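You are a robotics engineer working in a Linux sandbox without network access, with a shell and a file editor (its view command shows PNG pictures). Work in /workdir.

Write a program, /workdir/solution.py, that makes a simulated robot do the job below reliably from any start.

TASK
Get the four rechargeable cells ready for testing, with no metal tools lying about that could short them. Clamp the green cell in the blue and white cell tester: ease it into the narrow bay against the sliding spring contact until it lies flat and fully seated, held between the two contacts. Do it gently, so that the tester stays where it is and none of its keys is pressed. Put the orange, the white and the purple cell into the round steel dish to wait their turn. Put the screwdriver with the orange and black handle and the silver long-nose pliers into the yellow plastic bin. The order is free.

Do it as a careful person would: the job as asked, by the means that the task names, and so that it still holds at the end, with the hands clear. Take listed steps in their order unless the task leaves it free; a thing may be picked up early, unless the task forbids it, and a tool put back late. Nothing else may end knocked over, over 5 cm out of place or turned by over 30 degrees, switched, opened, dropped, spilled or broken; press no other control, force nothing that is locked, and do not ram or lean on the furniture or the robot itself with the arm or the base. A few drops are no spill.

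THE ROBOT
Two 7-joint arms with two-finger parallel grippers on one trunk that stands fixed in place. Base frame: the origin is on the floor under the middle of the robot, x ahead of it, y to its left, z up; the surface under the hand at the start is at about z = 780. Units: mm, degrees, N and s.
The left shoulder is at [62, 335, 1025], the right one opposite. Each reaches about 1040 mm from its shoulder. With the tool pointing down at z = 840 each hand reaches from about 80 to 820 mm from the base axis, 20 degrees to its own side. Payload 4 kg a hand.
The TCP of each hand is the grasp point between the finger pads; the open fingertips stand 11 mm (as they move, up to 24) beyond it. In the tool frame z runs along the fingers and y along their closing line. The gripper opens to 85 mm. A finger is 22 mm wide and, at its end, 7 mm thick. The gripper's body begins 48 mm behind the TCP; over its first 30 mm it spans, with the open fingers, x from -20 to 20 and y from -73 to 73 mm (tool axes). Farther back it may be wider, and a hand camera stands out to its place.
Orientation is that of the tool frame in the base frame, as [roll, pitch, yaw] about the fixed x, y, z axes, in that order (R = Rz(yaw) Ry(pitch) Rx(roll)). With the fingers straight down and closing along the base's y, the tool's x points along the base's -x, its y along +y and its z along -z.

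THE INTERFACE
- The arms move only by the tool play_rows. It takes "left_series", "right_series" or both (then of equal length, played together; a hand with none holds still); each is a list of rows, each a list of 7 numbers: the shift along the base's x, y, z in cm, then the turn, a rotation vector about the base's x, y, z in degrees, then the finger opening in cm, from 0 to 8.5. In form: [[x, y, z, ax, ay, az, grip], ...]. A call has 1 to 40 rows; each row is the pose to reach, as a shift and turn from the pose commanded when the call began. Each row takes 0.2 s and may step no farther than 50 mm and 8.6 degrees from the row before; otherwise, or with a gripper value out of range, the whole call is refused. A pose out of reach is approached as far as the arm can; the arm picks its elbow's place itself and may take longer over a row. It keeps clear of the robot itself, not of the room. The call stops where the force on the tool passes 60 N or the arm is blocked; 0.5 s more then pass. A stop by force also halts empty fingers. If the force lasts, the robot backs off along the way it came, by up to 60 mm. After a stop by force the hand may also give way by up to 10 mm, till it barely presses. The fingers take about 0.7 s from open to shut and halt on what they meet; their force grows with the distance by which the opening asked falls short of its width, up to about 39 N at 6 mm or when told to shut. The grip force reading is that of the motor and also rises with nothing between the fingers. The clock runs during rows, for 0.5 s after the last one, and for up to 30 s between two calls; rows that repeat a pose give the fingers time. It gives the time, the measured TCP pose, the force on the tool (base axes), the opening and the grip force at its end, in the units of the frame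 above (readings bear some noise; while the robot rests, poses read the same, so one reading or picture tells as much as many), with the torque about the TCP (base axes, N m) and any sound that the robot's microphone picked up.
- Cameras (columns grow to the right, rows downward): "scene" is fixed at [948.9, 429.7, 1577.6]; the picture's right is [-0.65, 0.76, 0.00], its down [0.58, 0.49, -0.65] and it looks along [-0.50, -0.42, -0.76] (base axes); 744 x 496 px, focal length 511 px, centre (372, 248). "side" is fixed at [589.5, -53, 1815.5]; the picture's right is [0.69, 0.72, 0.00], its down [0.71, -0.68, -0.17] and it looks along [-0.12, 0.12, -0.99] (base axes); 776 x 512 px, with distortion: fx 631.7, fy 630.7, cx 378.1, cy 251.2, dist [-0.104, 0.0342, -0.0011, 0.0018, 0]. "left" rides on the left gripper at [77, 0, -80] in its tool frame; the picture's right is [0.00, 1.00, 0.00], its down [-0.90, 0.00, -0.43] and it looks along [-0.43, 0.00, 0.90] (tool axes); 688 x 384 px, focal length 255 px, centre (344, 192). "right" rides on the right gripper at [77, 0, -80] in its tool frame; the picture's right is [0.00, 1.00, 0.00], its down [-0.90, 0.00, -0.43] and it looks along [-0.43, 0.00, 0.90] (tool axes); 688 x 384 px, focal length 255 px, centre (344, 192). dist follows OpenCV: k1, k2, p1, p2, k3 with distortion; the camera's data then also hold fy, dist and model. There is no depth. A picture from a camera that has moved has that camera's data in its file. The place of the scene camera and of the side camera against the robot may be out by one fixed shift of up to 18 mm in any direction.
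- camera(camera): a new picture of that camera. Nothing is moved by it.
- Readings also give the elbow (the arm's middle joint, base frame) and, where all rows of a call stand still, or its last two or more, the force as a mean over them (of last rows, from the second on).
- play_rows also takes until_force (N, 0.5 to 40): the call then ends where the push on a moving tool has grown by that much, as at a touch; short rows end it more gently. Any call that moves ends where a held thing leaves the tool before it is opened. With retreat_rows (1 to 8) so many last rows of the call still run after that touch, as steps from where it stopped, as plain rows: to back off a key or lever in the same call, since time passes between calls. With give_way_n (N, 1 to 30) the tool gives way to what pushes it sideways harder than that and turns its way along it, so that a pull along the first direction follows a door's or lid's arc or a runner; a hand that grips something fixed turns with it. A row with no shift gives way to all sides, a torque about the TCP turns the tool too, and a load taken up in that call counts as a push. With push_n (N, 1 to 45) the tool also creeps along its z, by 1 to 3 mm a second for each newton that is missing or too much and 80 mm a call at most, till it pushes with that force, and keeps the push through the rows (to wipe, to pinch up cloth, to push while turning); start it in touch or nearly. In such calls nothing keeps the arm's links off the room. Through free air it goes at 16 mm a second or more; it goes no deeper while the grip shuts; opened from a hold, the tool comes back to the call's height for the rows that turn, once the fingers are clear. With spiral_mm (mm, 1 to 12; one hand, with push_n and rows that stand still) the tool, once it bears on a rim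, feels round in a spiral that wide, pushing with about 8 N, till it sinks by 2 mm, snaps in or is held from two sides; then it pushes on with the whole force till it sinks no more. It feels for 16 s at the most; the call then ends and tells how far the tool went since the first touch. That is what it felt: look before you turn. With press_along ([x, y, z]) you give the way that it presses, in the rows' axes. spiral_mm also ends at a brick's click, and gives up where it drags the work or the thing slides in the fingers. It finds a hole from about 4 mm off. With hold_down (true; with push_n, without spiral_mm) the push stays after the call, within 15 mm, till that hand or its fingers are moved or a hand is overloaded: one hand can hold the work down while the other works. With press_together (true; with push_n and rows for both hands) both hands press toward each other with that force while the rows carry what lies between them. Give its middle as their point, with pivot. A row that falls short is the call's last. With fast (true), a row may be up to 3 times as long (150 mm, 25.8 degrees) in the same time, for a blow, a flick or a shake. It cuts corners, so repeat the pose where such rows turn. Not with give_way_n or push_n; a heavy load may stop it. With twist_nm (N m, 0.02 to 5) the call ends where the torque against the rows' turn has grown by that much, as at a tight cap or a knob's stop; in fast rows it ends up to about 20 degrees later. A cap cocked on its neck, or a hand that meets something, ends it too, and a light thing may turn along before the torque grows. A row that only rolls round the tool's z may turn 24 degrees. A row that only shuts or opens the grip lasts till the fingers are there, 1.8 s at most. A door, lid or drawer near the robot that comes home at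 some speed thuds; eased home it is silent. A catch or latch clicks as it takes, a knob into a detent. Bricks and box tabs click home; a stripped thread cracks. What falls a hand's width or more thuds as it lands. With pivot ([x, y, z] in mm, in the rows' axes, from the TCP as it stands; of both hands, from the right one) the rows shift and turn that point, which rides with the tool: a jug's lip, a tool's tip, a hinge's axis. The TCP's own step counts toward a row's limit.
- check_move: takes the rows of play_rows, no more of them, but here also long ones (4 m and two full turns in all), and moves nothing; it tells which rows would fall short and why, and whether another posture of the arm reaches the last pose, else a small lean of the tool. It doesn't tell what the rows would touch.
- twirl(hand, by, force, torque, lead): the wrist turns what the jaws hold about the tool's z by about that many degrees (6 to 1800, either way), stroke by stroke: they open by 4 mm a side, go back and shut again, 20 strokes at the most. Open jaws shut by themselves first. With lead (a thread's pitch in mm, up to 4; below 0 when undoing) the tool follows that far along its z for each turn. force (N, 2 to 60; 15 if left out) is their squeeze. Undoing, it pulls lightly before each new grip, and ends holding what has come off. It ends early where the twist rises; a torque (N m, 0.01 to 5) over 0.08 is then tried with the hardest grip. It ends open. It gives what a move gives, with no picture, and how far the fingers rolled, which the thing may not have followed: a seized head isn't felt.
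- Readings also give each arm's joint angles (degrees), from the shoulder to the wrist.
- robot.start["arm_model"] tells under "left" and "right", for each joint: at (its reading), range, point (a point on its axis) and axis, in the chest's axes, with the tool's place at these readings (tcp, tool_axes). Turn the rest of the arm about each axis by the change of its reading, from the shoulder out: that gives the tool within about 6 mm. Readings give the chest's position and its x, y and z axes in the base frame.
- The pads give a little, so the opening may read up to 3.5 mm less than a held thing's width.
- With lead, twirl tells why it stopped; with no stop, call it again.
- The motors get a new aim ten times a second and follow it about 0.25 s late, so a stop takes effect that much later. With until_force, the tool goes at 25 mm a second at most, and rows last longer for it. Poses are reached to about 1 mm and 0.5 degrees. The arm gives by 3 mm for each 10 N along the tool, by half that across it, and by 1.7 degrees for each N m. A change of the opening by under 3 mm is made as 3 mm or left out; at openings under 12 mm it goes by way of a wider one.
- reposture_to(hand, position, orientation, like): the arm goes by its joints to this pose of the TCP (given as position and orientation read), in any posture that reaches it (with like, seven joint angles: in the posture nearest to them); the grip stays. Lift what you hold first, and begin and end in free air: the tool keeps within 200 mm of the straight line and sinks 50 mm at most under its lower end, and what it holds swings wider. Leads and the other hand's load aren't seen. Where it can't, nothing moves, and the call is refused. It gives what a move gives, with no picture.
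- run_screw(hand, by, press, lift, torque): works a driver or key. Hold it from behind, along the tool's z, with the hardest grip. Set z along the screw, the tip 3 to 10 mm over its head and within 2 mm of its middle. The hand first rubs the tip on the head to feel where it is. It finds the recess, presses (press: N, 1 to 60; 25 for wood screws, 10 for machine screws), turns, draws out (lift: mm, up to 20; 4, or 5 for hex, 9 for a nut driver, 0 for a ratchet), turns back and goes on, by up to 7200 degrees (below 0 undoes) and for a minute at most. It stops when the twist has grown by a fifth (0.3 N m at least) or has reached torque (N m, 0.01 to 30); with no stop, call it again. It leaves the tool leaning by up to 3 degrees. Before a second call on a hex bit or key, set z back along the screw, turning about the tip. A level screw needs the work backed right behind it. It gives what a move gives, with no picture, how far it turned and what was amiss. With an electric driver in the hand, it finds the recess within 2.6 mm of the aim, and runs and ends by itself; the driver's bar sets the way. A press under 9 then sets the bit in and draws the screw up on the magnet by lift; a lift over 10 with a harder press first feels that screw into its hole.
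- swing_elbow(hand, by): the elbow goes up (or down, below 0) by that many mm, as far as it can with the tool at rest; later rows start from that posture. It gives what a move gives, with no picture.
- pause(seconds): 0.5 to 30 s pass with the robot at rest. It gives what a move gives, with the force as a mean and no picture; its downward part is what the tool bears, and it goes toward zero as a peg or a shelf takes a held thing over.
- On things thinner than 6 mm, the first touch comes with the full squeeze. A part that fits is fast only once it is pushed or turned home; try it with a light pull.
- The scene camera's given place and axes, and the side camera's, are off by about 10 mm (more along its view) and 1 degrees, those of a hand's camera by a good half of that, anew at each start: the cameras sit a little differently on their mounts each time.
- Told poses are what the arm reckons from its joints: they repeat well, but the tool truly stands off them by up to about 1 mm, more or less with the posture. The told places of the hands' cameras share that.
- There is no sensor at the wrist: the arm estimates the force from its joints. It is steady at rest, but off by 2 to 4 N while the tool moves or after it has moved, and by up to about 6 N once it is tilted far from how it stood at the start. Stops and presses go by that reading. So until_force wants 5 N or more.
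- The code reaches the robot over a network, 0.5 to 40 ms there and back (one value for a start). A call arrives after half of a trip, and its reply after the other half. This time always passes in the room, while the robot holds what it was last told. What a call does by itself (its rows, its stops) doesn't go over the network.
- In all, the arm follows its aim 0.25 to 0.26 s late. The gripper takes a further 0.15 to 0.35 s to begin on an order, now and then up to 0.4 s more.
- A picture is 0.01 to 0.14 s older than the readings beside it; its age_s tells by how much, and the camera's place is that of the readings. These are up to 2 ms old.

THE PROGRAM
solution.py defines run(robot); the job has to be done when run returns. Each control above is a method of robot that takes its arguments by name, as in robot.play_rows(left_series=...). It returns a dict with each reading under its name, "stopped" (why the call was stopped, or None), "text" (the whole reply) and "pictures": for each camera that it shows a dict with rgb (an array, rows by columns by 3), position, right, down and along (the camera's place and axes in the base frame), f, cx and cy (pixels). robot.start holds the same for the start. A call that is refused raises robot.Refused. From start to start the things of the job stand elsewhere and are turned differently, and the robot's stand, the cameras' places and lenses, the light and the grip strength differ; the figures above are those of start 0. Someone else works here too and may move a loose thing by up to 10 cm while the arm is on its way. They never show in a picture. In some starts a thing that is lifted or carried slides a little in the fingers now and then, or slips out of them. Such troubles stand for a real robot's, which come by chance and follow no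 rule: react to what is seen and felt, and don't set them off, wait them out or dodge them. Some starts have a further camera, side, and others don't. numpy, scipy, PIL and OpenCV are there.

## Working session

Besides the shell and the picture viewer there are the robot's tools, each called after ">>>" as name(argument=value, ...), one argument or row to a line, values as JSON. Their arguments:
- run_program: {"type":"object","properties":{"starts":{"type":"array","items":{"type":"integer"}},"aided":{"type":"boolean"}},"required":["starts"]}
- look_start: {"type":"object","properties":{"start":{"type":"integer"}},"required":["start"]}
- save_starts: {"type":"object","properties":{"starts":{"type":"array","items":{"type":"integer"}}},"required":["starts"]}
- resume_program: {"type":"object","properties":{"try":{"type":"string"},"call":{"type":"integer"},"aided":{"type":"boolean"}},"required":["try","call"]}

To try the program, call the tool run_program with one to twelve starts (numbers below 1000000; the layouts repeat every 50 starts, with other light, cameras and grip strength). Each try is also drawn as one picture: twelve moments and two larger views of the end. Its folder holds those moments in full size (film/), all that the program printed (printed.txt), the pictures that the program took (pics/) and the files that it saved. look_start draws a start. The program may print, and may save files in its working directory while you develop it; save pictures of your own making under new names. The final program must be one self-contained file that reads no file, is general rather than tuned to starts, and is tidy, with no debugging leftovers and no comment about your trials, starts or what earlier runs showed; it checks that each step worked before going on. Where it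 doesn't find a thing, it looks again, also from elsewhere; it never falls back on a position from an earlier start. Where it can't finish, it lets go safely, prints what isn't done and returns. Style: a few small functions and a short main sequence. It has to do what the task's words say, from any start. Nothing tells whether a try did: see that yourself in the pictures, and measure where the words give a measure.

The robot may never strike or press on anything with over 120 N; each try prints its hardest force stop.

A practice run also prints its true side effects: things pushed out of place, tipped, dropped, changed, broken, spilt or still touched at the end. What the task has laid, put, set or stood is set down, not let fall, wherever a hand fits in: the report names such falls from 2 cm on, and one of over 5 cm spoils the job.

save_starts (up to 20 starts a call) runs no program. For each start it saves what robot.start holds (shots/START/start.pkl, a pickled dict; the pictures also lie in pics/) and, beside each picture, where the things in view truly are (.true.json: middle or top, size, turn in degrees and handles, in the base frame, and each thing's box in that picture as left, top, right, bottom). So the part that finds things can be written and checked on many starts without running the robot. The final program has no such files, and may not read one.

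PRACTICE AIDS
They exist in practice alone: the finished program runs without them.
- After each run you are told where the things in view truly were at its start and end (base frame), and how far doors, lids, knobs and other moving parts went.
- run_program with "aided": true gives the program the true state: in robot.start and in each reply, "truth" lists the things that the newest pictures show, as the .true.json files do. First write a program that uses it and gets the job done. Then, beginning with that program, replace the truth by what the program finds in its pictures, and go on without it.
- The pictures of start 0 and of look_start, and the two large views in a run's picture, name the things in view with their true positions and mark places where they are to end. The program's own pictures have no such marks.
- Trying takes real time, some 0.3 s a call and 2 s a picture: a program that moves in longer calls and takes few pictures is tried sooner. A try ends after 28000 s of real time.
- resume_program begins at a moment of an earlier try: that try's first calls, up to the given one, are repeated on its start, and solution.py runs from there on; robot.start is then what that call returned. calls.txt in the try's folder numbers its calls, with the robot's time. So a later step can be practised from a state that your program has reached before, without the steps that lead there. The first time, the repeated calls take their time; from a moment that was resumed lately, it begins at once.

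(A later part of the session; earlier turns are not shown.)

```bash
cd /workdir; ls; ls runs | tail -20; cat dev/build.sh; wc -l src/*; cat src/a_head.py src/b_things.py
```

```text
dev
pics
runs
shots
solution.py
src
start0
view
011_start3
011_start5
011_start6
011_start7
011_start9
012_start11
012_start4
012_start8
013_start4
014_start4
015_start4
016_start11
016_start14
016_start15
016_start16
016_start17
016_start18
016_start19
016_start20
017_start20
#!/bin/bash
cd /workdir
cat src/a_head.py src/b_things.py src/c_see.py src/d_arm.py src/e_plan.py src/f_job.py > solution.py
for h in "$@"; do cat dev/$h.py >> solution.py; done
python3 -c "import ast;ast.parse(open('solution.py').read())"; wc -l solution.py
  111 src/a_head.py
  131 src/b_things.py
  243 src/c_see.py
  128 src/d_arm.py
   70 src/e_plan.py
  240 src/f_job.py
  923 total
"""Clamp the green cell in the tester, lay the other cells in the dish and the tools in the bin.

Things are found in the hand cameras' pictures by fitting their outlines. Poses are 4 x 4
matrices in the base frame; lengths are in mm and angles in degrees.
"""
from collections import namedtuple
from dataclasses import dataclass
from itertools import cycle, product

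import cv2
import numpy as np
from scipy.optimize import least_squares
from scipy.spatial.transform import Rotation

BENCH = 780.0      # height of the bench top
TRAVEL = 990.0     # at this height the hand and its load clear everything on the bench
REACH = 724.0      # greatest distance from shoulder to wrist
HAND = 310.0       # from the wrist to the TCP
TOUCH = 9.0        # force in N that ends a guarded move
SPREAD = 16.0      # by this much the fingers open wider than what they grip
PIXEL = 2.0        # mm to a pixel of a plan view
ATTEMPTS = 8
LOOKOUTS = {'left': [(390, 150), (720, 110)], 'right': [(370, -70), (630, -80)]}
GLANCES = [(400, -20), (380, 0), (300, 60), (330, -60)]    # the camera's height and turn over a lookout


class Trouble(Exception):
    """A step did not work."""


# ---------------------------------------------------------------- geometry

def frame(x=0.0, y=0.0, z=0.0, yaw=0.0, pitch=0.0, roll=0.0):
    """The pose with this shift and turn; a stack of poses if given arrays."""
    values = np.stack(np.broadcast_arrays(x, y, z, roll, pitch, yaw), -1).astype(float)
    pose = np.zeros(values.shape[:-1] + (4, 4))
    pose[..., :3, :3] = Rotation.from_euler('xyz', values[..., 3:], degrees=True).as_matrix()
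    pose[..., :3, 3] = values[..., :3]
    pose[..., 3, 3] = 1
    return pose


DOWN = frame(pitch=180)
inverse = np.linalg.inv


def carry(pose, points):
    """Points of a pose's own frame in the frame outside it."""
    return np.asarray(points, float) @ np.swapaxes(pose[..., :3, :3], -1, -2) + pose[..., None, :3, 3]


def unit(vectors):
    return vectors / np.linalg.norm(vectors, axis=-1, keepdims=True)


def heading(pose):
    return np.degrees(np.arctan2(pose[..., 1, 0], pose[..., 0, 0]))


def apart(a, b):
    """Distance between two poses, seen from above."""
    return np.hypot(a[..., 0, 3] - b[..., 0, 3], a[..., 1, 3] - b[..., 1, 3])


def grid(*axes):
    """All combinations of the values on the axes, as one array for each axis."""
    return np.array(list(product(*axes)), float).T


def beads(rods):
    """Balls (x, y, z, radius) strung along rods (start, end, radius)."""
    return np.vstack([np.linspace((*a, r), (*b, r), 2 + int(np.linalg.norm(np.subtract(a, b)) / r))
                      for a, b, r in rods])


def fingertip(gap):
    """How far the fingertips stand beyond the TCP."""
    return np.sqrt(57.5 ** 2 - (gap / 2 - 5.5) ** 2) - 33


def hand_balls(gap):
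    """The gripper and its camera as balls in the tool frame."""
    y, z = gap / 2, fingertip(gap)
    crank = np.arccos((y - 5.5) / 57.5) - 0.99
    link = [(y + 8, z - 42), (y + 25.5, z - 51), (30.6 + 31.7 * np.cos(crank), 31.7 * np.sin(crank) - 84), (30, -84)]
    rods = [((x, y + 3.5, z - 3.5), (x, y + 3.5, z - 12), 3.5) for x in (-7.5, 0, 7.5)]
    rods += [((x, y + 6.5, z - 13), (x, y + 8, z - 42), 6.5) for x in (-5, 5)]
    rods += [((x, y + 8, z - 44), (x, 13, -78), 7) for x in (-13, 13)]
    rods += [((x, *a), (x, *b), 6.8) for a, b in zip(link, link[1:]) for x in (-7, 7)]
    rods += [((0, 15, -85), (0, 15, -110), 24), ((0, 0, -140), (0, 0, -300), 40),
             ((82, 5, -100), (40, 5, -135), 18), ((-44, 5, -98), (-44, 5, -120), 15),
             ((60, 0, -165), (60, 25, -165), 24)]
    half = beads(rods)
    return np.vstack([half, half * [1, -1, 1, 1]])


def clearance(poses, balls, things):
    """For each pose, the room between its balls and the things, also on the way down to it."""
    points = carry(poses, balls[:, :3])
    room = np.full(len(poses), 99.0)
    for thing in things:
        for a, b, radius, top in thing.shape.walls:
            start, end = carry(thing.pose, [(*a, top), (*b, top)])
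            along, offset = (end - start)[:2], points[..., :2] - start[:2]
            share = np.clip(offset @ along / (along @ along), 0, 1)
            beside = np.linalg.norm(offset - share[..., None] * along, axis=-1) - radius
            over = np.maximum(points[..., 2] - start[2], 0)
            distance = np.where(over > 0, np.hypot(np.maximum(beside, 0), over), beside)
            room = np.minimum(room, (distance - balls[:, 3]).min(-1))
    return room


# ---------------------------------------------------------------- the things

BAY_WALL = 5.0     # height of the bay's side walls over its floor

Edge = namedtuple('Edge', 'points normals colour facing round weight')


@dataclass
class Shape:
    """A thing's build, in a frame that lies on its support with x along the thing."""
    edges: list              # what the cameras see of it
    walls: list              # what is in the hand's way: (start, end, radius, height)
    axis: float              # height of its middle line, or of a container's rim
    least: float             # the least match that counts as finding it
    body: np.ndarray = None  # balls that stand for it while it is carried
    grips: list = None       # where to grip it: (x, y, yaw, width)
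    bite: float = 0          # how far the fingertips go past its middle line
    round: bool = False
    floor: float = 0         # height of a container's floor
    room: tuple = None       # half length and breadth of that floor


def edge(corners, height, colour, facing=0, round=False):
    """A line with the colour on its left.

    With facing 1 it shows only from its right side, with -1 only from its left. A round edge is
    the flank of a body turned about the x axis.
    """
    corners = np.column_stack([corners, np.broadcast_to(height, len(corners))])
    run = np.r_[0, np.cumsum(np.linalg.norm(np.diff(corners, axis=0), axis=1))]
    stations = np.linspace(0, run[-1], int(np.clip(run[-1] / 4, 4, 40)) + 1)
    line = np.column_stack([np.interp(stations, run, column) for column in corners.T])
    normals = np.cross(np.diff(line, axis=0), (0, 0, 1))
    return Edge((line[1:] + line[:-1]) / 2, unit(normals), colour, facing, round, 0.5 if facing else 1)


def both_sides(corners, *rest, **more):
    """An edge and its mirror image across the x axis."""
    return [edge(corners, *rest, **more), edge([(x, -y) for x, y in corners[::-1]], *rest, **more)]


def ring(radius, start=0, end=360):
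    angles = np.radians(np.linspace(start, end, 17))
    return radius * np.column_stack([np.cos(angles), np.sin(angles)])


def cell_shape(colour):
    """An end that faces the camera shows the top of its metal contact, the other that of the sleeve."""
    edges = both_sides([(22, 7), (-22, 7)], 7, colour, round=True)
    for side, (arc, facing) in product((1, -1), [(ring(4.2, 65, 115), 1), (ring(6, 45, 135), -1)]):
        edges.append(edge([(24.4 * side, -y * side) for y in arc[:, 0]], 7 + arc[:, 1], colour, facing))
    return Shape(edges, [((-20, 0), (20, 0), 7, 14)], 7, 0.72, beads([((-19, 0, 7), (19, 0, 7), 7)]),
                 grips=[(0, 0, 0, 14)], bite=4, round=True)


def screwdriver_shape():
    edges = both_sides([(28, 13.4), (8, 16.4), (-26, 15.4)], 15, 'dark', round=True)
    edges += both_sides([(55, 12.4), (37, 12.4)], 15, 'orange', round=True)
    edges += both_sides([(150, 2.6), (66, 2.6)], 15, 'steel', round=True)
    edges += [edge([(33.5, 8), (33.5, -8)], 26, 'orange'), edge([(-29, -9), (-29, 9)], 28, 'orange'),
              edge([(-45, 7), (-46, 0), (-45, -7)], 21, 'orange')]
    rods = [(-31, 20, 16), (30, 47, 13), (62, 155, 3.5)]
    return Shape(edges, [((a, 0), (b, 0), r, 15 + r) for a, b, r in rods], 15, 0.64,
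                 beads([((a, 0, 15), (b, 0, 15), r) for a, b, r in rods]),
                 grips=[(0, 0, 0, 32), (10, 0, 0, 32)], bite=10, round=True)


def pliers_shape(opening):
    """The frame lies under the pivot, with x toward the nose."""
    def swung(points):
        return carry(frame(yaw=-opening / 2), [(x, y, 0) for x, y in points])[:, :2].tolist()

    jaw = [(x, -y) for x, y in swung([(44, -1), (13, -6.8), (1, -8.3), (-8, -9)])]
    outer = swung([(-15, 9.5), (-27, 12.8), (-41, 19), (-51, 24), (-64, 28.7), (-77, 31), (-92, 30), (-106, 26)])
    inner = swung([(-105, 22.5), (-92, 25.5), (-78, 26), (-65, 22.7), (-48, 15), (-31, 6.8)])
    edges = [edge for line in (jaw, outer, inner) for edge in both_sides(line, 3.5, 'steel')]
    spine = [(42, 0), (0, 0), (-20, 0)] + swung([(-50, 19), (-77, 28), (-106, 24)])
    walls = [((a[0], a[1] * side), (b[0], b[1] * side), radius, 7)
             for a, b, radius in zip(spine, spine[1:], (4, 9, 6, 4, 3)) for side in (1, -1)]
    handle = zip(swung([(-57, 22.6), (-76, 28)]), (22, 8))
    grips = [(x, y * side, -side * (slope + opening / 2), 7) for (x, y), slope in handle for side in (1, -1)]
    return Shape(edges, walls, 3.5, 0.6, beads([((*a, 3.5), (*b, 3.5), r) for a, b, r, _ in walls]),
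                 grips=[(-3, 0, 0, 17)] + grips, bite=4.2)


def bin_shape():
    """The low front is at -x."""
    rim = [[(110, 75), (-110, 75)], [(-117, 73.5), (-117, 69.5)], [(117.4, 0), (117.4, 68)]]
    foot = [[(105, 71.7), (-105, 71.7)], [(114.3, 0), (114.3, 65)], [(-114.3, 65), (-114.3, 0)]]
    edges = [edge for line in rim for edge in both_sides(line, 124.5, 'yellow', facing=-1)]
    edges += [edge for line in foot for edge in both_sides(line, 2.3, 'yellow', facing=1)]
    edges += both_sides([(-116.3, 55), (-116.3, 0)], 69, 'yellow', facing=-1)
    walls = [((-116, 73.5 * side), (116, 73.5 * side), 1.5, 125) for side in (1, -1)]
    walls += [((-114, 72 * side), (-114, 64 * side), 3, 125) for side in (1, -1)]
    walls += [((111.5, -70), (111.5, 70), 6, 125), ((-114, -70), (-114, 70), 3, 70)]
    return Shape(edges, walls, 125, 0.75, floor=3.5, room=(112, 70))


def dish_shape():
    edges = [edge(ring(73.5, start, start + 90), 42, 'rim') for start in range(0, 360, 90)]
    rim = ring(71)
    return Shape(edges, [(a, b, 4, 42) for a, b in zip(rim, rim[1:])], 42, 0.54,
                 round=True, floor=14, room=(60, 60))


def tester_shape():
    """The frame lies under the middle of the bay, with x from the spring to the fixed contact."""
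    face = [[(104, 22.5), (-22, 22.5)], [(-22, -44.4), (104, -44.4)],
            [(114.4, -32), (114.4, 12)], [(-34.8, -15), (-34.8, -33)]]
    screen = [[(70.8, -33), (70.8, 17)], [(73, 19.1), (102, 19.1)],
              [(104.3, 17), (104.3, -33)], [(102, -35.3), (73, -35.3)]]
    edges = [edge(line, 18.5, 'pale') for line in face + screen]
    for height, facing in ((18.5, -1), (23, 1)):
        edges += both_sides([(-22, 12.4), (24, 12.4)], height, 'pale', facing)
    return Shape(edges, [((-26, y), (109, y), 12, 25) for y in (-35, -10, 15.5)], 18, 0.72, floor=18, room=(30, 12))


class Thing:
    def __init__(self, name, *shapes, home=None):
        self.name, self.shapes, self.home = name, shapes, home
        self.shape, self.pose = shapes[0], None
        self.tried, self.done = [], False

    def middle(self):
        return carry(self.pose, np.vstack([line.points for line in self.shape.edges])).mean(0)

    def encloses(self, pose):
        place = (inverse(self.pose) @ pose)[:2, 3] / self.shape.room
        return np.linalg.norm(place, 2 if self.shape.round else np.inf) < 1
```

```bash
cd /workdir; cat src/c_see.py src/d_arm.py
```

```text
# ---------------------------------------------------------------- seeing

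def colour_maps(rgb):
    """For each colour two pictures: one that steps down by 1 or more at its edges, one that is 1 on it."""
    image = cv2.GaussianBlur(rgb.astype(np.float32), (0, 0), 0.6)
    r, g, b = cv2.split(image)
    grey = (r + g + b) / 3 + 15
    light = np.log(grey)
    vivid = np.ptp(image, axis=2) / (image.max(2) + 20)
    warmth = cv2.GaussianBlur(((r + g) / 2 - b) / grey, (0, 0), 0.8)
    around = cv2.medianBlur(np.clip(warmth * 100 + 100, 0, 255).astype(np.uint8), 61) / np.float32(100) - 1
    hues = {'green': (g - np.maximum(r, b)) / 18, 'purple': ((r + b) / 2 - g - 0.2 * abs(b - r)) / 16,
            'orange': (r - g - 0.3 * abs(g - b)) / 18, 'yellow': (np.minimum(r, g) - b) / 25}
    maps = {name: (hue, 2 * hue - 0.5) for name, hue in hues.items()}
    bright, plain = (grey - 70) / 30, (0.55 - vivid) / 0.2
    maps.update(pale=(r / 35, bright), dark=(-light / 0.25, (170 - grey) / 30),
                white=((light + 3 * abs(warmth - around)) / 0.15, np.minimum(bright, (0.35 - vivid) / 0.1)),
                steel=((4 * abs(warmth - around) - light) / 0.2, np.minimum(plain, bright + 1)),
                rim=(light / 0.15, np.minimum(plain, bright + 1)))
    return {name: (steps, np.clip(cover, 0, 1)) for name, (steps, cover) in maps.items()}


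def sample(image, pixels):
    """The image's values at a table of (column, row) places."""
    places = (pixels - 0.5).astype(np.float32)
    return cv2.remap(image, places, None, cv2.INTER_LINEAR, borderMode=cv2.BORDER_REPLICATE)


class View:
    """A picture from a hand camera, with a mask of what the hand and its load leave free."""

    def __init__(self, picture, arm):
        self.arm, self.tool = arm, arm.pose
        self.focal, self.centre = picture['f'], np.array([picture['cx'], picture['cy']])
        self.maps = colour_maps(picture['rgb'])
        self.free = np.zeros(picture['rgb'].shape[:2], np.uint8)
        self.free[4:-4, 4:-4] = 1
        self.hide(inverse(arm.mount), hand_balls(arm.gap))

    def local(self, pose):
        """A pose as the camera sees it."""
        return inverse(self.tool @ self.arm.mount) @ pose

    def eye(self):
        return (self.tool @ self.arm.mount)[:3, 3]

    def pixels(self, points):
        return points[..., :2] / np.maximum(points[..., 2:], 1) * self.focal + self.centre

    def hide(self, pose, balls):
        centres = carry(pose, balls[:, :3])
        for pixel, depth, radius in zip(self.pixels(centres), centres[:, 2], balls[:, 3]):
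            if depth > 40:
                cv2.circle(self.free, pixel.astype(int).tolist(), int(radius * self.focal / depth) + 2, 0, -1)

    def shows(self, pixels):
        column, row = np.clip(pixels, 0, np.subtract(self.free.shape[::-1], 1)).astype(int).T
        return self.free[row, column].T > 0


Trace = namedtuple('Trace', 'points across pixels weights match share')


def trace(view, line, pose, span):
    """Where an edge truly runs in a picture, within span mm of where the pose puts it."""
    eye = inverse(pose)[:3, 3]
    points = line.points
    due = line.facing * ((eye - points) * line.normals).sum(1) >= 0
    if line.round:
        centres = points * (1, 0, 1)
        points = centres + points[:, 1:2] * unit(np.cross((1, 0, 0), centres - eye))
    local = carry(pose, points)
    pixels = view.pixels(local)
    along = unit(view.pixels(carry(pose, points + np.cross((0, 0, 1), line.normals))) - pixels)
    keep = due & view.shows(pixels)
    if keep.sum() < 3:
        return None
    points, pixels, along = points[keep], pixels[keep], along[keep]
    across = along[:, ::-1] * (-1, 1)
    scale = view.focal / np.median(local[keep, 2])
    width = max(span * scale, 1.5)
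    offsets = np.arange(-np.ceil(width) - 2, np.ceil(width) + 2.1, 0.5)
    rays = pixels[:, None] + offsets[:, None] * across[:, None]
    steps, cover = view.maps[line.colour]
    strips = [sample(steps, rays + k * along[:, None]) for k in (-1, 0, 1)]
    profile = sum(strips) / 3
    step, offsets = profile[:, :-6] - profile[:, 6:], offsets[3:-3]
    askew = 1.5 * (strips[0] - strips[2])[:, 3:-3] / np.maximum(abs(step), 0.5)
    step = abs(step) if line.colour == 'rim' else step
    worth = sample(cover, rays[:, :-6]) * np.exp(-askew ** 2)
    best = 1 + (step * worth * np.exp(-0.5 * (offsets / width) ** 2))[:, 1:-1].argmax(1)
    rows = np.arange(len(step))
    before, peak, after = (step[rows, best + k] for k in (-1, 0, 1))
    shift = offsets[best] + np.clip((after - before) / np.maximum(2 * peak - before - after, 1e-3) / 4, -2, 2)
    weights = np.clip(peak, 0, 1) * worth[rows, best]
    match = np.mean(weights * np.exp(-0.5 * (shift / (0.8 + scale)) ** 2))
    return Trace(points, across, pixels + shift[:, None] * across, weights, match, keep.mean())


def fit(views, shape, model, slack, spans, need=0.6):
    """Fit an outline to pictures; give the values found and how well it matches (0 to 1).

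    model(values, view) is the thing's pose as that camera sees it, and slack is how far each value
    may be expected to lie from zero. One more value takes up the swelling of blurred edges. A full
    match needs the given share of the outline in view.
    """
    def traces(view, span):
        found = (trace(view, line, model(values[:-1], view), span) for line in shape.edges)
        return [each for each in found if each]

    def misfit(values, tolerance):
        parts = [values[:-1] / slack / 2]
        for view, (points, across, pixels, weights) in targets:
            seen = view.pixels(carry(model(values[:-1], view), points))
            off = ((seen - pixels) * across).sum(1) + values[-1]
            parts += [weights * np.sign(off) * tolerance * np.sqrt(np.log1p((off / tolerance) ** 2)),
                      weights * values[-1] / 3]
        return np.concatenate(parts)

    values = np.zeros(len(slack) + 1)
    for span in spans:
        targets = [(view, [np.concatenate(column) for column in list(zip(*found))[:4]])
                   for view in views for found in [traces(view, span)] if found]
        values = least_squares(misfit, values, args=[0.3 + span / 5], max_nfev=8).x
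    found = [each for view in views for each in traces(view, 2)]
    expected = len(views) * sum(line.weight for line in shape.edges)
    shares = sum(each.share for each in found)
    return values[:-1], sum(each.match * each.share for each in found) / max(shares, need * expected)


def slopes(view, plan, colour, height, facing):
    """How a colour falls off along x and y at a grid of places, where such an edge can show."""
    pixels = view.pixels(carry(view.local(frame(z=height)), plan))
    steps, cover = view.maps[colour]
    steps = np.minimum(steps, 2) if colour == 'yellow' else steps
    flat = cv2.GaussianBlur(sample(cv2.GaussianBlur(steps, (0, 0), 0.7), pixels), (0, 0), 0.7)
    slope = -(cv2.Sobel(flat, -1, 1, 0) + 1j * cv2.Sobel(flat, -1, 0, 1)) / 4
    toward = (view.eye() - plan) @ (1, -1j, 0)
    slope *= view.shows(pixels) & (facing * (slope * toward).real >= 0)
    slope = (slope / np.hypot(abs(slope), 0.5)) ** (2 if colour == 'rim' else 1)
    slope *= cv2.blur(sample(cv2.dilate(cover, None), pixels), (3, 3))
    return slope.real.astype(np.float32), slope.imag.astype(np.float32)


def candidates(view, shape, centre, radius, count=4):
    """The likeliest poses of an outline round a place on its support, from plan views of a picture."""
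    points = np.vstack([line.points for line in shape.edges])
    middle = (points.min(0) + points.max(0)) / 2 * (1, 1, 0)
    extent = np.linalg.norm((points - middle)[:, :2], axis=1).max()
    half, margin = int(radius / PIXEL), int(extent / PIXEL) + 2
    ticks = np.arange(-half - margin, half + margin) * PIXEL
    plan = centre + np.stack(np.broadcast_arrays(ticks, ticks[:, None], 0), -1)
    layers = [(line.colour, round(line.points[:, 2].mean()), line.facing) for line in shape.edges]
    fields = {layer: slopes(view, plan, *layer) for layer in set(layers)}

    best, best_yaw = np.zeros((2, 2 * half, 2 * half), np.float32)
    for yaw in np.arange(0, 360, min(np.degrees(5 / extent), 10)):
        score, turn = np.zeros_like(best), frame(yaw=yaw)
        for line, layer in zip(shape.edges, layers):
            stride = 1 + len(line.points) // 9
            places = np.rint(carry(turn, line.points[::stride] - middle)[:, :2] / PIXEL).astype(int) + margin
            normals = (carry(turn, line.normals[::stride]) @ (1, 1j, 0)) ** (2 if line.colour == 'rim' else 1)
            for (column, row), normal in zip(places, normals * line.weight / len(places)):
                for field, part in zip(fields[layer], (normal.real, normal.imag)):
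                    cv2.scaleAdd(field[row:row + 2 * half, column:column + 2 * half], part, score, score)
        best_yaw[score > best] = yaw
        best = np.maximum(best, score)

    best /= sum(line.weight for line in shape.edges)
    peaks = np.argwhere((best == cv2.dilate(best, np.ones((9, 9)))) & (best > 0.15))
    peaks = sorted(map(tuple, peaks), key=lambda peak: -best[peak])[:count]
    return [frame(*plan[row + margin, column + margin], best_yaw[row, column]) @ frame(*-middle)
            for row, column in peaks]


Sighting = namedtuple('Sighting', 'match pose shape')


def refine(view, shape, pose, need=0.6):
    """The sighting near a pose; an uncalibrated camera may misjudge its height."""
    slack = (10, 10, 0.1 if view.arm.calibrated else 8, 10)
    values, match = fit([view], shape, lambda values, view: view.local(pose @ frame(*values)),
                        slack, (7, 4, 2), need)
    return Sighting(match, pose @ frame(values[0], values[1], 0, values[3]), shape)


def search(view, thing, things):
    """Sightings of a thing on the bench or in a container, but not behind or within another thing."""
    eye = view.eye()
    centre, radius = (eye, 300) if thing.pose is None else (thing.pose[:3, 3], 140)
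    others = [other for other in things if other is not thing and other.pose is not None]
    for shape in thing.shapes:
        for pose in candidates(view, shape, np.array([*centre[:2], BENCH]), radius):
            ray = eye - carry(pose, [(0, 0, shape.axis)])[0]
            container = None
            for other in others:
                raised = frame(*ray * other.shape.floor / ray[2]) @ pose
                if thing.home and other.shape.room and other.encloses(raised):
                    pose, container = raised, other
            start = carry(pose, [(0, 0, shape.axis)])[0]
            sight = beads([(start, (start + eye) / 2, 2)])
            if clearance(frame()[None], sight, [other for other in others if other is not container]) > -4:
                yield refine(view, shape, pose)


def spot(thing, views, things):
    """Find a thing in these pictures and note its pose; give the match, or 0 if it does not show.

    Where it was before, a poorer match will do, as it may be partly hidden.
    """
    least, sightings = thing.shape.least, []
    if thing.pose is not None:
        sightings = [each for view in views for each in [refine(view, thing.shape, thing.pose, 0.3)]
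                     if each.match > least * (0.7 if apart(each.pose, thing.pose) < 5 else 1)]
    if all(each.match < least + 0.12 for each in sightings):
        sightings += [each for view in views for each in search(view, thing, things) if each.match > least]
    if not sightings:
        return 0
    match, thing.pose, thing.shape = max(sightings, key=lambda each: each.match)
    return match


def gauge(view, shape, tool):
    """The tool's pose in the frame of its load, which may slide and tilt between the pads."""
    def slid(values):
        return tool @ frame(values[0], 0, values[1], pitch=values[2])

    values, match = fit([view], shape, lambda values, view: inverse(slid(values) @ view.arm.mount),
                        (3, 1, 2), (10, 5, 2, 1))
    return slid(values) if match > 0.72 else tool


def fit_mount(arm, thing, views):
    """Find how the camera sits on the hand, from views of one thing from several sides."""
    def model(values, view):
        return inverse(view.tool @ arm.mount @ frame(*values[3:])) @ thing.pose @ frame(*values[:2], 0, values[2])

    values, match = fit(views, thing.shape, model, (10, 10, 5, 6, 6, 6, 0.7, 0.7, 0.7), (14, 8, 4, 2, 1))
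    if match > thing.shape.least:
        arm.mount, arm.calibrated = arm.mount @ frame(*values[3:]), True
        thing.pose = thing.pose @ frame(*values[:2], 0, values[2])
    return match

# ---------------------------------------------------------------- the arms

class Arm:
    def __init__(self, robot, side):
        self.robot, self.side = robot, side
        self.sign = 1 if side == 'left' else -1
        self.shoulder = frame(62, 335 * self.sign, 1025)
        self.mount = frame(77, 0, -80, yaw=90, roll=-25.4)
        self.other, self.parked, self.calibrated = None, False, False
        self.load = self.grasp = None
        self.glances = cycle(GLANCES)
        self.read(robot.start)
        self.aim, self.grip = self.pose, 85.0

    def read(self, reply):
        self.pose = frame(*reply[self.side + '_position'], *reply[self.side + '_orientation'][::-1])
        self.gap = reply[self.side + '_finger_gap']

    def wrist(self, pose):
        """The wrist's place as seen from the shoulder."""
        return pose[..., :3, 3] - HAND * pose[..., :3, 2] - self.shoulder[:3, 3]

    def posture(self, pose):
        """Shoulder and wrist angles of the elbow-up posture for a pose."""
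        wrist = self.wrist(pose)
        bearing = np.degrees(np.arctan2(wrist[..., 1], wrist[..., 0]))
        return -self.sign * bearing, self.sign * (bearing - heading(pose @ DOWN)) % 360 - 180

    def strain(self, poses):
        """A cost for poses that are out of reach or twist the wrist near its end."""
        beyond = np.linalg.norm(self.wrist(poses), axis=-1) > REACH
        return 100 * beyond + np.maximum(abs(self.posture(poses)[1]) - 120, 0) / 15

    def above(self, pose, rise=None):
        """The pose raised, by default to the travel height, and drawn in to stay in reach."""
        raised = frame(z=max(TRAVEL - pose[2, 3], 0) if rise is None else rise) @ pose
        wrist = self.wrist(raised)
        share = np.sqrt(REACH ** 2 - wrist[2] ** 2) / np.hypot(*wrist[:2])
        return frame(*wrist[:2] * min(share - 1, 0)) @ raised

    def move(self, goal, grip=None, step=40.0, settle=0, **guard):
        """Go straight to a pose; tell whether the hand got there."""
        self.grip = self.grip if grip is None else min(grip, 85.0)
        shift = goal[:3, 3] - self.aim[:3, 3]
        turn = Rotation.from_matrix(goal[:3, :3] @ self.aim[:3, :3].T).as_rotvec(degrees=True)
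        count = min(1 + int(max(np.linalg.norm(shift) / step, np.linalg.norm(turn) / 7)), 36)
        shares = [k / count for k in range(1, count + 1)] + [1] * settle
        rows = [np.r_[shift * s / 10, turn * s, self.grip / 10].tolist() for s in shares]
        reply = self.robot.play_rows(**{self.side + '_series': rows}, **guard)
        self.read(reply)
        arrived = not reply['stopped'] and 'out of reach' not in reply['text']
        self.aim = goal if arrived else self.pose
        return arrived

    def set_grip(self, grip):
        self.move(self.aim, grip, settle=3)

    def lower(self, goal):
        """Go down gently, stopping at a touch; tell how far the hand is from the goal."""
        self.move(goal, step=10, until_force=TOUCH)
        return np.linalg.norm(self.pose[:3, 3] - goal[:3, 3])

    def rise(self):
        if self.aim[2, 3] < TRAVEL - 100:
            self.move(self.above(self.aim, 30), step=15)
        if self.aim[2, 3] < TRAVEL - 10:
            self.move(self.above(self.aim))

    def swing(self, goal):
        """Rise, then go through free air to a pose, in the elbow-up posture."""
        self.rise()
        shoulder, wrist = self.posture(goal)
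        try:
            reply = self.robot.reposture_to(
                hand=self.side, position=goal[:3, 3].tolist(),
                orientation=Rotation.from_matrix(goal[:3, :3]).as_euler('xyz', degrees=True).tolist(),
                like=[float(shoulder), 30, 0, 80, 0, 70, float(np.clip(wrist, -155, 155))])
        except self.robot.Refused as refusal:
            raise Trouble(f'the arm cannot go there ({refusal})')
        self.read(reply)
        self.aim = self.pose if reply['stopped'] else goal
        if reply['stopped']:
            raise Trouble(f"the arm was stopped ({reply['stopped']})")

    def park(self):
        if not self.parked:
            self.swing(frame(250, 450 * self.sign, 1150, yaw=180 + 30 * self.sign) @ DOWN)
            self.parked = True

    def travel(self, goal):
        self.other.park()
        self.parked = False
        self.swing(self.above(goal))
        if goal[2, 3] < TRAVEL - 5:
            self.lower(goal)

    def look(self):
        """A view from where the hand is, which also shows how a load sits in the fingers."""
        view = View(self.robot.camera(camera=self.side)['pictures'][self.side], self)
        if self.load:
            self.grasp = self.grasp._replace(tool=gauge(view, self.load.shape, self.grasp.tool))
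            view.hide(inverse(self.grasp.tool @ self.mount), self.load.shape.body)
        return view

    def overlook(self, x, y, height, turn=0):
        """A view from straight above a place on the bench."""
        outward = np.degrees(np.arctan2(y - self.shoulder[1, 3], x - self.shoulder[0, 3]))
        tool = frame(yaw=outward + 180 + turn, pitch=15) @ DOWN
        camera = (tool @ self.mount)[:3, 3]
        self.travel(self.above(frame(*[x, y, BENCH + height] - camera) @ tool, 0))
        return self.look()

    def scan(self):
        """Views over this arm's side of the bench, from other angles each time."""
        height, turn = next(self.glances)
        return [self.overlook(x, y, height, turn) for x, y in LOOKOUTS[self.side]]

    def release(self):
        self.set_grip(self.grasp.width + SPREAD / 2)
        self.load = None

    def check_hold(self):
        if self.gap < self.grasp.width - 3:
            self.set_grip(0)
        if self.gap < 1.5:
            self.release()
            raise Trouble('it has slipped from the fingers')
```

```bash
cd /workdir; cat src/e_plan.py src/f_job.py
```

```text
# ---------------------------------------------------------------- planning

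Grasp = namedtuple('Grasp', 'merit tool width')    # tool: the tool's pose in the thing's frame
Placing = namedtuple('Placing', 'merit thing tool')    # poses in the frame of the thing's home


def lowest(poses, gaps):
    """Height of the hand's lowest point as the fingers go through these gaps."""
    balls = np.vstack([hand_balls(gap) for gap in gaps])
    return (carry(poses, balls[:, :3])[..., 2] - balls[:, 3]).min(-1)


def lean(tool):
    """How far a grip leans round the axis of a round thing."""
    return np.degrees(np.arcsin(tool[2, 1])) * np.sign(tool[1, 1])


def neighbours(thing, things, around, radius):
    return [other for other in things
            if other is not thing and other.pose is not None and apart(other.pose, around) < radius]


def plan_grasp(arm, thing, things):
    """The best grip: deep, upright, in reach, clear of the other things and unlike those that failed."""
    shape, options = thing.shape, []
    around, floor = neighbours(thing, things, thing.pose, 400), min(1.2, shape.axis - shape.bite)
    if thing.home.name == 'tester' and thing.home.encloses(thing.pose):
        around, floor = [other for other in around if other is not thing.home], BAY_WALL + 0.5
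    leans = np.array([0, 3, 5, 7, 9, 12, 15, 20, 25, 32, 40])
    leans = np.union1d(leans, -leans)
    flip, pitch, roll = grid((0, 180), leans, leans[abs(leans) < 30])
    for x, y, yaw, width in shape.grips:
        tools = frame(x, y, shape.axis, yaw + flip, pitch, roll) @ DOWN @ frame(z=shape.bite - fingertip(width))
        lost = np.maximum(floor - lowest(tools, (width, width + SPREAD)), 0) / -tools[:, 2, 2]
        tools = tools @ frame(z=-lost)
        room = clearance(thing.pose @ tools, hand_balls(width + SPREAD), around)
        merit = (np.minimum(room, 8) + 2 * np.minimum(room - 2, 0) - 10 * (lost / shape.bite) ** 2
                 - abs(pitch) / 12 - abs(roll) * (0.1 if shape.round else width / 30) - np.hypot(x, y) / 20
                 - arm.strain(thing.pose @ tools))
        for tried in thing.tried:
            merit -= 2 * (apart(tools, tried) < 15) * (abs(tools - tried)[:, :3, :3].max((1, 2)) < 0.15)
        options.append(Grasp(merit.max(), tools[merit.argmax()], width))
    return max(options, key=lambda grasp: grasp.merit)


def plan_placing(arm, thing, grasp, things):
    """The best place in the thing's home: clear of the walls, and beside what lies there."""
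    shape, home = thing.shape, thing.home
    contents = [other for other in neighbours(thing, things, home.pose, 115) if other.home is home]
    length, breadth = np.multiply(home.shape.room, 0.7)
    x, y, yaw = grid(np.linspace(-length, length, 21), np.linspace(-breadth, breadth, 17), range(0, 360, 10))
    places = home.pose @ frame(x, y, home.shape.floor, yaw)
    places = places[clearance(places, shape.body[::2], [home]) > 5]
    places = places[::1 + len(places) // 700]
    outward = apart(places @ frame(*shape.body[:, :3].mean(0)), home.pose)
    worth = np.minimum(clearance(places, shape.body, contents), 8) / 4 + outward / 30

    index, roll = grid(range(len(places)), np.arange(-18, 19, 6) - lean(grasp.tool) if shape.round else [0])
    places, worth = places[index.astype(int)], worth[index.astype(int)]
    tools = places @ frame(z=shape.axis, roll=roll) @ frame(z=-shape.axis) @ grasp.tool
    gap = grasp.width + SPREAD / 2
    hand = hand_balls(gap)
    room = np.minimum(clearance(tools, hand, [home]), clearance(places, shape.body, [home]))
    drop = np.maximum(places[:, 2, 3] + 0.5 - lowest(tools, (grasp.width, gap)), 0)
    merit = (np.minimum(room, 8) + np.minimum(clearance(tools, hand, contents), 8) / 4 + worth
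             - drop - 3 * abs(tools[:, 2, 1]) - arm.strain(tools))
    best = merit.argmax()
    return Placing(merit[best], *inverse(home.pose) @ [places[best], frame(z=drop[best] + 0.5) @ tools[best]])



# ---------------------------------------------------------------- the job

def survey(arms, wanted, things):
    """Look over the bench for those of the wanted things that are lost, anew from other sides."""
    for _ in GLANCES:
        lost = [thing for thing in wanted if thing.pose is None]
        if lost:
            views = [view for arm in arms for view in arm.scan()]
            for thing in lost:
                spot(thing, views, things)


def calibrate(arm, thing):
    """Find the hand camera's true place by looking at one thing from all sides."""
    for _ in range(ATTEMPTS):
        views = arm.scan()
        if spot(thing, views, []):
            x, y, _ = thing.middle()
            views += [arm.overlook(x, y, thing.shape.axis + rise, turn)
                      for turn, rise in ((-135, 190), (-45, 290), (45, 190), (135, 290))]
            if fit_mount(arm, thing, views) > thing.shape.least:
                return
        thing.pose = None
    raise Trouble(f'the {thing.name} cannot be found')


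def confirm(arm, thing, things):
    """Look whether a thing, its neighbours and the load are still where they were; give its match."""
    grasp, view = arm.grasp, arm.look()
    before = {other: other.pose for other in neighbours(arm.load, things, thing.pose, 220)}
    matches = {other: spot(other, [view], things) for other in before}
    if not matches[thing]:
        thing.pose = None
        raise Trouble(f'the {thing.name} is not where it was')
    for other, pose in before.items():
        if apart(other.pose, pose) > 8 and not other.done:
            raise Trouble(f'the {other.name} has moved')
    if arm.load and apart(arm.grasp.tool, grasp.tool) > 4:
        raise Trouble('it has slid in the fingers')
    return matches[thing]


def lift(arm, things):
    """Lift the load and, as far as the way is clear, draw it in from the bench's near and left edges."""
    middle = np.mean([thing.pose[:2, 3] for thing in things if thing.pose is not None], 0)
    shift = np.clip(middle - arm.aim[:2, 3], (0, -120), (80, 0))
    way = np.array([arm.above(frame(*shift * share) @ arm.aim, 45 + 25 * share) for share in np.linspace(0, 1, 6)])
    around = neighbours(arm.load, things, arm.aim, 400)
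    room = np.minimum(clearance(way, hand_balls(arm.gap), around),
                      clearance(way @ inverse(arm.grasp.tool), arm.load.shape.body, around))
    arm.move(way[0], step=15)
    arm.move(way[np.cumprod(room[1:] > 6).sum()], step=25)
    arm.rise()
    arm.check_hold()
    arm.look()


def pick_up(arms, thing, things):
    """Take a thing with the arm that is best placed for it, and give that arm."""
    options = []
    for arm in arms:
        grasp = plan_grasp(arm, thing, things)
        if thing.home.name != 'tester':
            options.append((grasp.merit + plan_placing(arm, thing, grasp, things).merit, arm, grasp))
        elif arm.side == 'right':
            options.append((grasp.merit, arm, grasp))
    _, arm, grasp = max(options, key=lambda option: option[0])
    thing.tried.append(grasp.tool)
    arm.travel(arm.above(thing.pose @ grasp.tool))
    arm.set_grip(grasp.width + SPREAD)
    match = confirm(arm, thing, things)
    arm.lower(arm.above(thing.pose @ grasp.tool, 50))
    if max(match, confirm(arm, thing, things)) < thing.shape.least:
        thing.pose = None
        raise Trouble('it does not look right from near by')
    arm.move(arm.above(thing.pose @ grasp.tool, 40))
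    if arm.lower(thing.pose @ grasp.tool) > 3:
        raise Trouble('the fingers met something')
    arm.load, arm.grasp = thing, grasp
    arm.set_grip(0)
    if not max(grasp.width - 6, 1.5) < arm.gap < grasp.width + 5:
        arm.release()
        raise Trouble('the fingers did not take it')
    lift(arm, things)
    return arm


def approach(arm, target, rise, things):
    """Carry the load to a little above a tool pose, given in its home's frame."""
    home = arm.load.home
    arm.travel(arm.above(home.pose @ target))
    arm.check_hold()
    confirm(arm, home, things)
    arm.lower(arm.above(home.pose @ target, rise))
    arm.check_hold()
    confirm(arm, home, things)


def put_away(arm, thing, things):
    """Set the load down in the dish or the bin, and see that it lies there."""
    home = thing.home
    placing = plan_placing(arm, thing, arm.grasp, things)
    approach(arm, placing.tool, home.shape.axis + 8, things)
    if arm.lower(home.pose @ placing.tool) > 15:
        raise Trouble('the hand met something')
    arm.release()
    thing.pose = home.pose @ placing.thing
    arm.rise()
    arm.set_grip(85)
    check_home(thing, [arm.look()], things)


def check_home(thing, views, things):
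    if not spot(thing, views, things):
        thing.pose = None
    thing.done = thing.pose is not None and thing.home.encloses(thing.pose)


def seat(arm, cell, things):
    """Set the cell's front against the fixed contact, lower its tail along the spring, press it flat."""
    tester = cell.home

    def target(along, height, tilt):
        tool = arm.grasp.tool
        return (frame(along, 0, tester.shape.floor + height, pitch=tilt)
                @ frame(yaw=0 if tool[0, 0] > 0 else 180, roll=-lean(tool)) @ frame(z=-cell.shape.axis) @ tool)

    approach(arm, target(-2, 14, 13), 40, things)
    arm.move(tester.pose @ target(-2, 40, 13))
    if arm.lower(tester.pose @ target(-2, 14, 13)) > 3:
        raise Trouble('it met the edge of the bay')
    arm.move(tester.pose @ target(0.5, 14, 13), step=1)
    arm.move(tester.pose @ target(0.75, 11.85, 6.5), step=0.7)
    arm.move(tester.pose @ target(1, 9.7, 0), step=0.7)
    arm.release()
    cell.pose = tester.pose @ frame(z=tester.shape.floor)
    arm.move(arm.above(arm.aim, 25), step=10)
    for _ in range(2):
        if cell.pose is not None and tester.encloses(cell.pose) and not cell.done:
            press(arm, cell)
            check_seat(arm, cell, things)


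def press(arm, cell):
    """Press lightly on the cell's back with shut fingers."""
    top = cell.home.pose @ frame(z=cell.home.shape.floor + 2 * cell.shape.axis + fingertip(0), yaw=180) @ DOWN
    if apart(arm.aim, top) > 20:
        arm.travel(arm.above(top, 40))
    arm.set_grip(0)
    arm.move(arm.above(top, 15))
    arm.move(arm.above(top, -2.5), step=3, settle=2)
    arm.move(arm.above(top, 40), step=15)
    arm.set_grip(85)


def check_seat(arm, cell, things):
    """See from both sides whether the cell lies flat on the floor of the bay."""
    tester, views = cell.home, []
    for yaw in (90, 270):
        arm.travel(tester.pose @ frame(z=75, yaw=yaw, pitch=-10) @ DOWN)
        views.append(arm.look())
    spot(tester, views, things)
    axis = frame(z=cell.shape.axis)
    seated = tester.pose @ frame(z=tester.shape.floor) @ axis
    off, match = fit(views, cell.shape, lambda values, view: view.local(seated @ frame(*values) @ inverse(axis)),
                     (5, 5, 5, 5, 5), (7, 4, 2, 1))
    cell.done = match > cell.shape.least and (abs(off) < (4, 3, 2.5, 5, 4)).all()
    if not cell.done and not spot(cell, views, things):
        cell.pose = None


def put_back(arm):
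    """Set the load down where it was taken from."""
    place = arm.load.pose @ arm.grasp.tool
    arm.travel(arm.above(place))
    arm.lower(place)
    arm.release()
    arm.rise()


def transfer(arms, thing, things):
    """Bring a thing to its home, trying again after any trouble."""
    for _ in range(ATTEMPTS):
        try:
            survey(arms, (thing.home, thing), things)
            if thing.pose is None or thing.home.pose is None:
                break
            arm = next((arm for arm in arms if arm.load), None)
            if arm is None and thing.home.name != 'tester' and thing.home.encloses(thing.pose):
                thing.done = True
            else:
                (seat if thing.home.name == 'tester' else put_away)(arm or pick_up(arms, thing, things), thing, things)
            if thing.done:
                return
        except Trouble as trouble:
            print(f'{thing.name}: {trouble}')
    for arm in arms:
        if arm.load:
            put_back(arm)


def recheck(arm, home, things):
    """Look into a container from above to see that all its things are still there."""
    if home.pose is not None:
        views = [arm.overlook(*home.middle()[:2], home.shape.axis + 190, turn) for turn in (-45, 45)]
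        spot(home, views, things)
        for thing in things:
            if thing.home is home and thing.done:
                check_home(thing, views, things)


def run(robot):
    left, right = arms = Arm(robot, 'left'), Arm(robot, 'right')
    left.other, right.other = right, left
    tub, dish, tester = Thing('bin', bin_shape()), Thing('dish', dish_shape()), Thing('tester', tester_shape())
    job = [Thing('pliers', *map(pliers_shape, range(0, 30, 7)), home=tub),
           Thing('screwdriver', screwdriver_shape(), home=tub),
           *[Thing(f'{colour} cell', cell_shape(colour), home=dish) for colour in ('white', 'purple', 'orange')],
           Thing('green cell', cell_shape('green'), home=tester)]
    things = [tub, dish, tester] + job[::-1]
    try:
        calibrate(left, tub)
        calibrate(right, tester)
        survey(arms, things, things)
        for _ in range(2):
            if not all(thing.done for thing in job):
                for thing in job:
                    if not thing.done:
                        transfer(arms, thing, things)
                recheck(left, tub, things)
                recheck(left, dish, things)
        left.park()
        right.park()
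    except Trouble as trouble:
        print(f'Stopped: {trouble}.')
    for thing in job:
        if not thing.done:
            print(f'Not done: the {thing.name} was not seen to be in the {thing.home.name}.')
```

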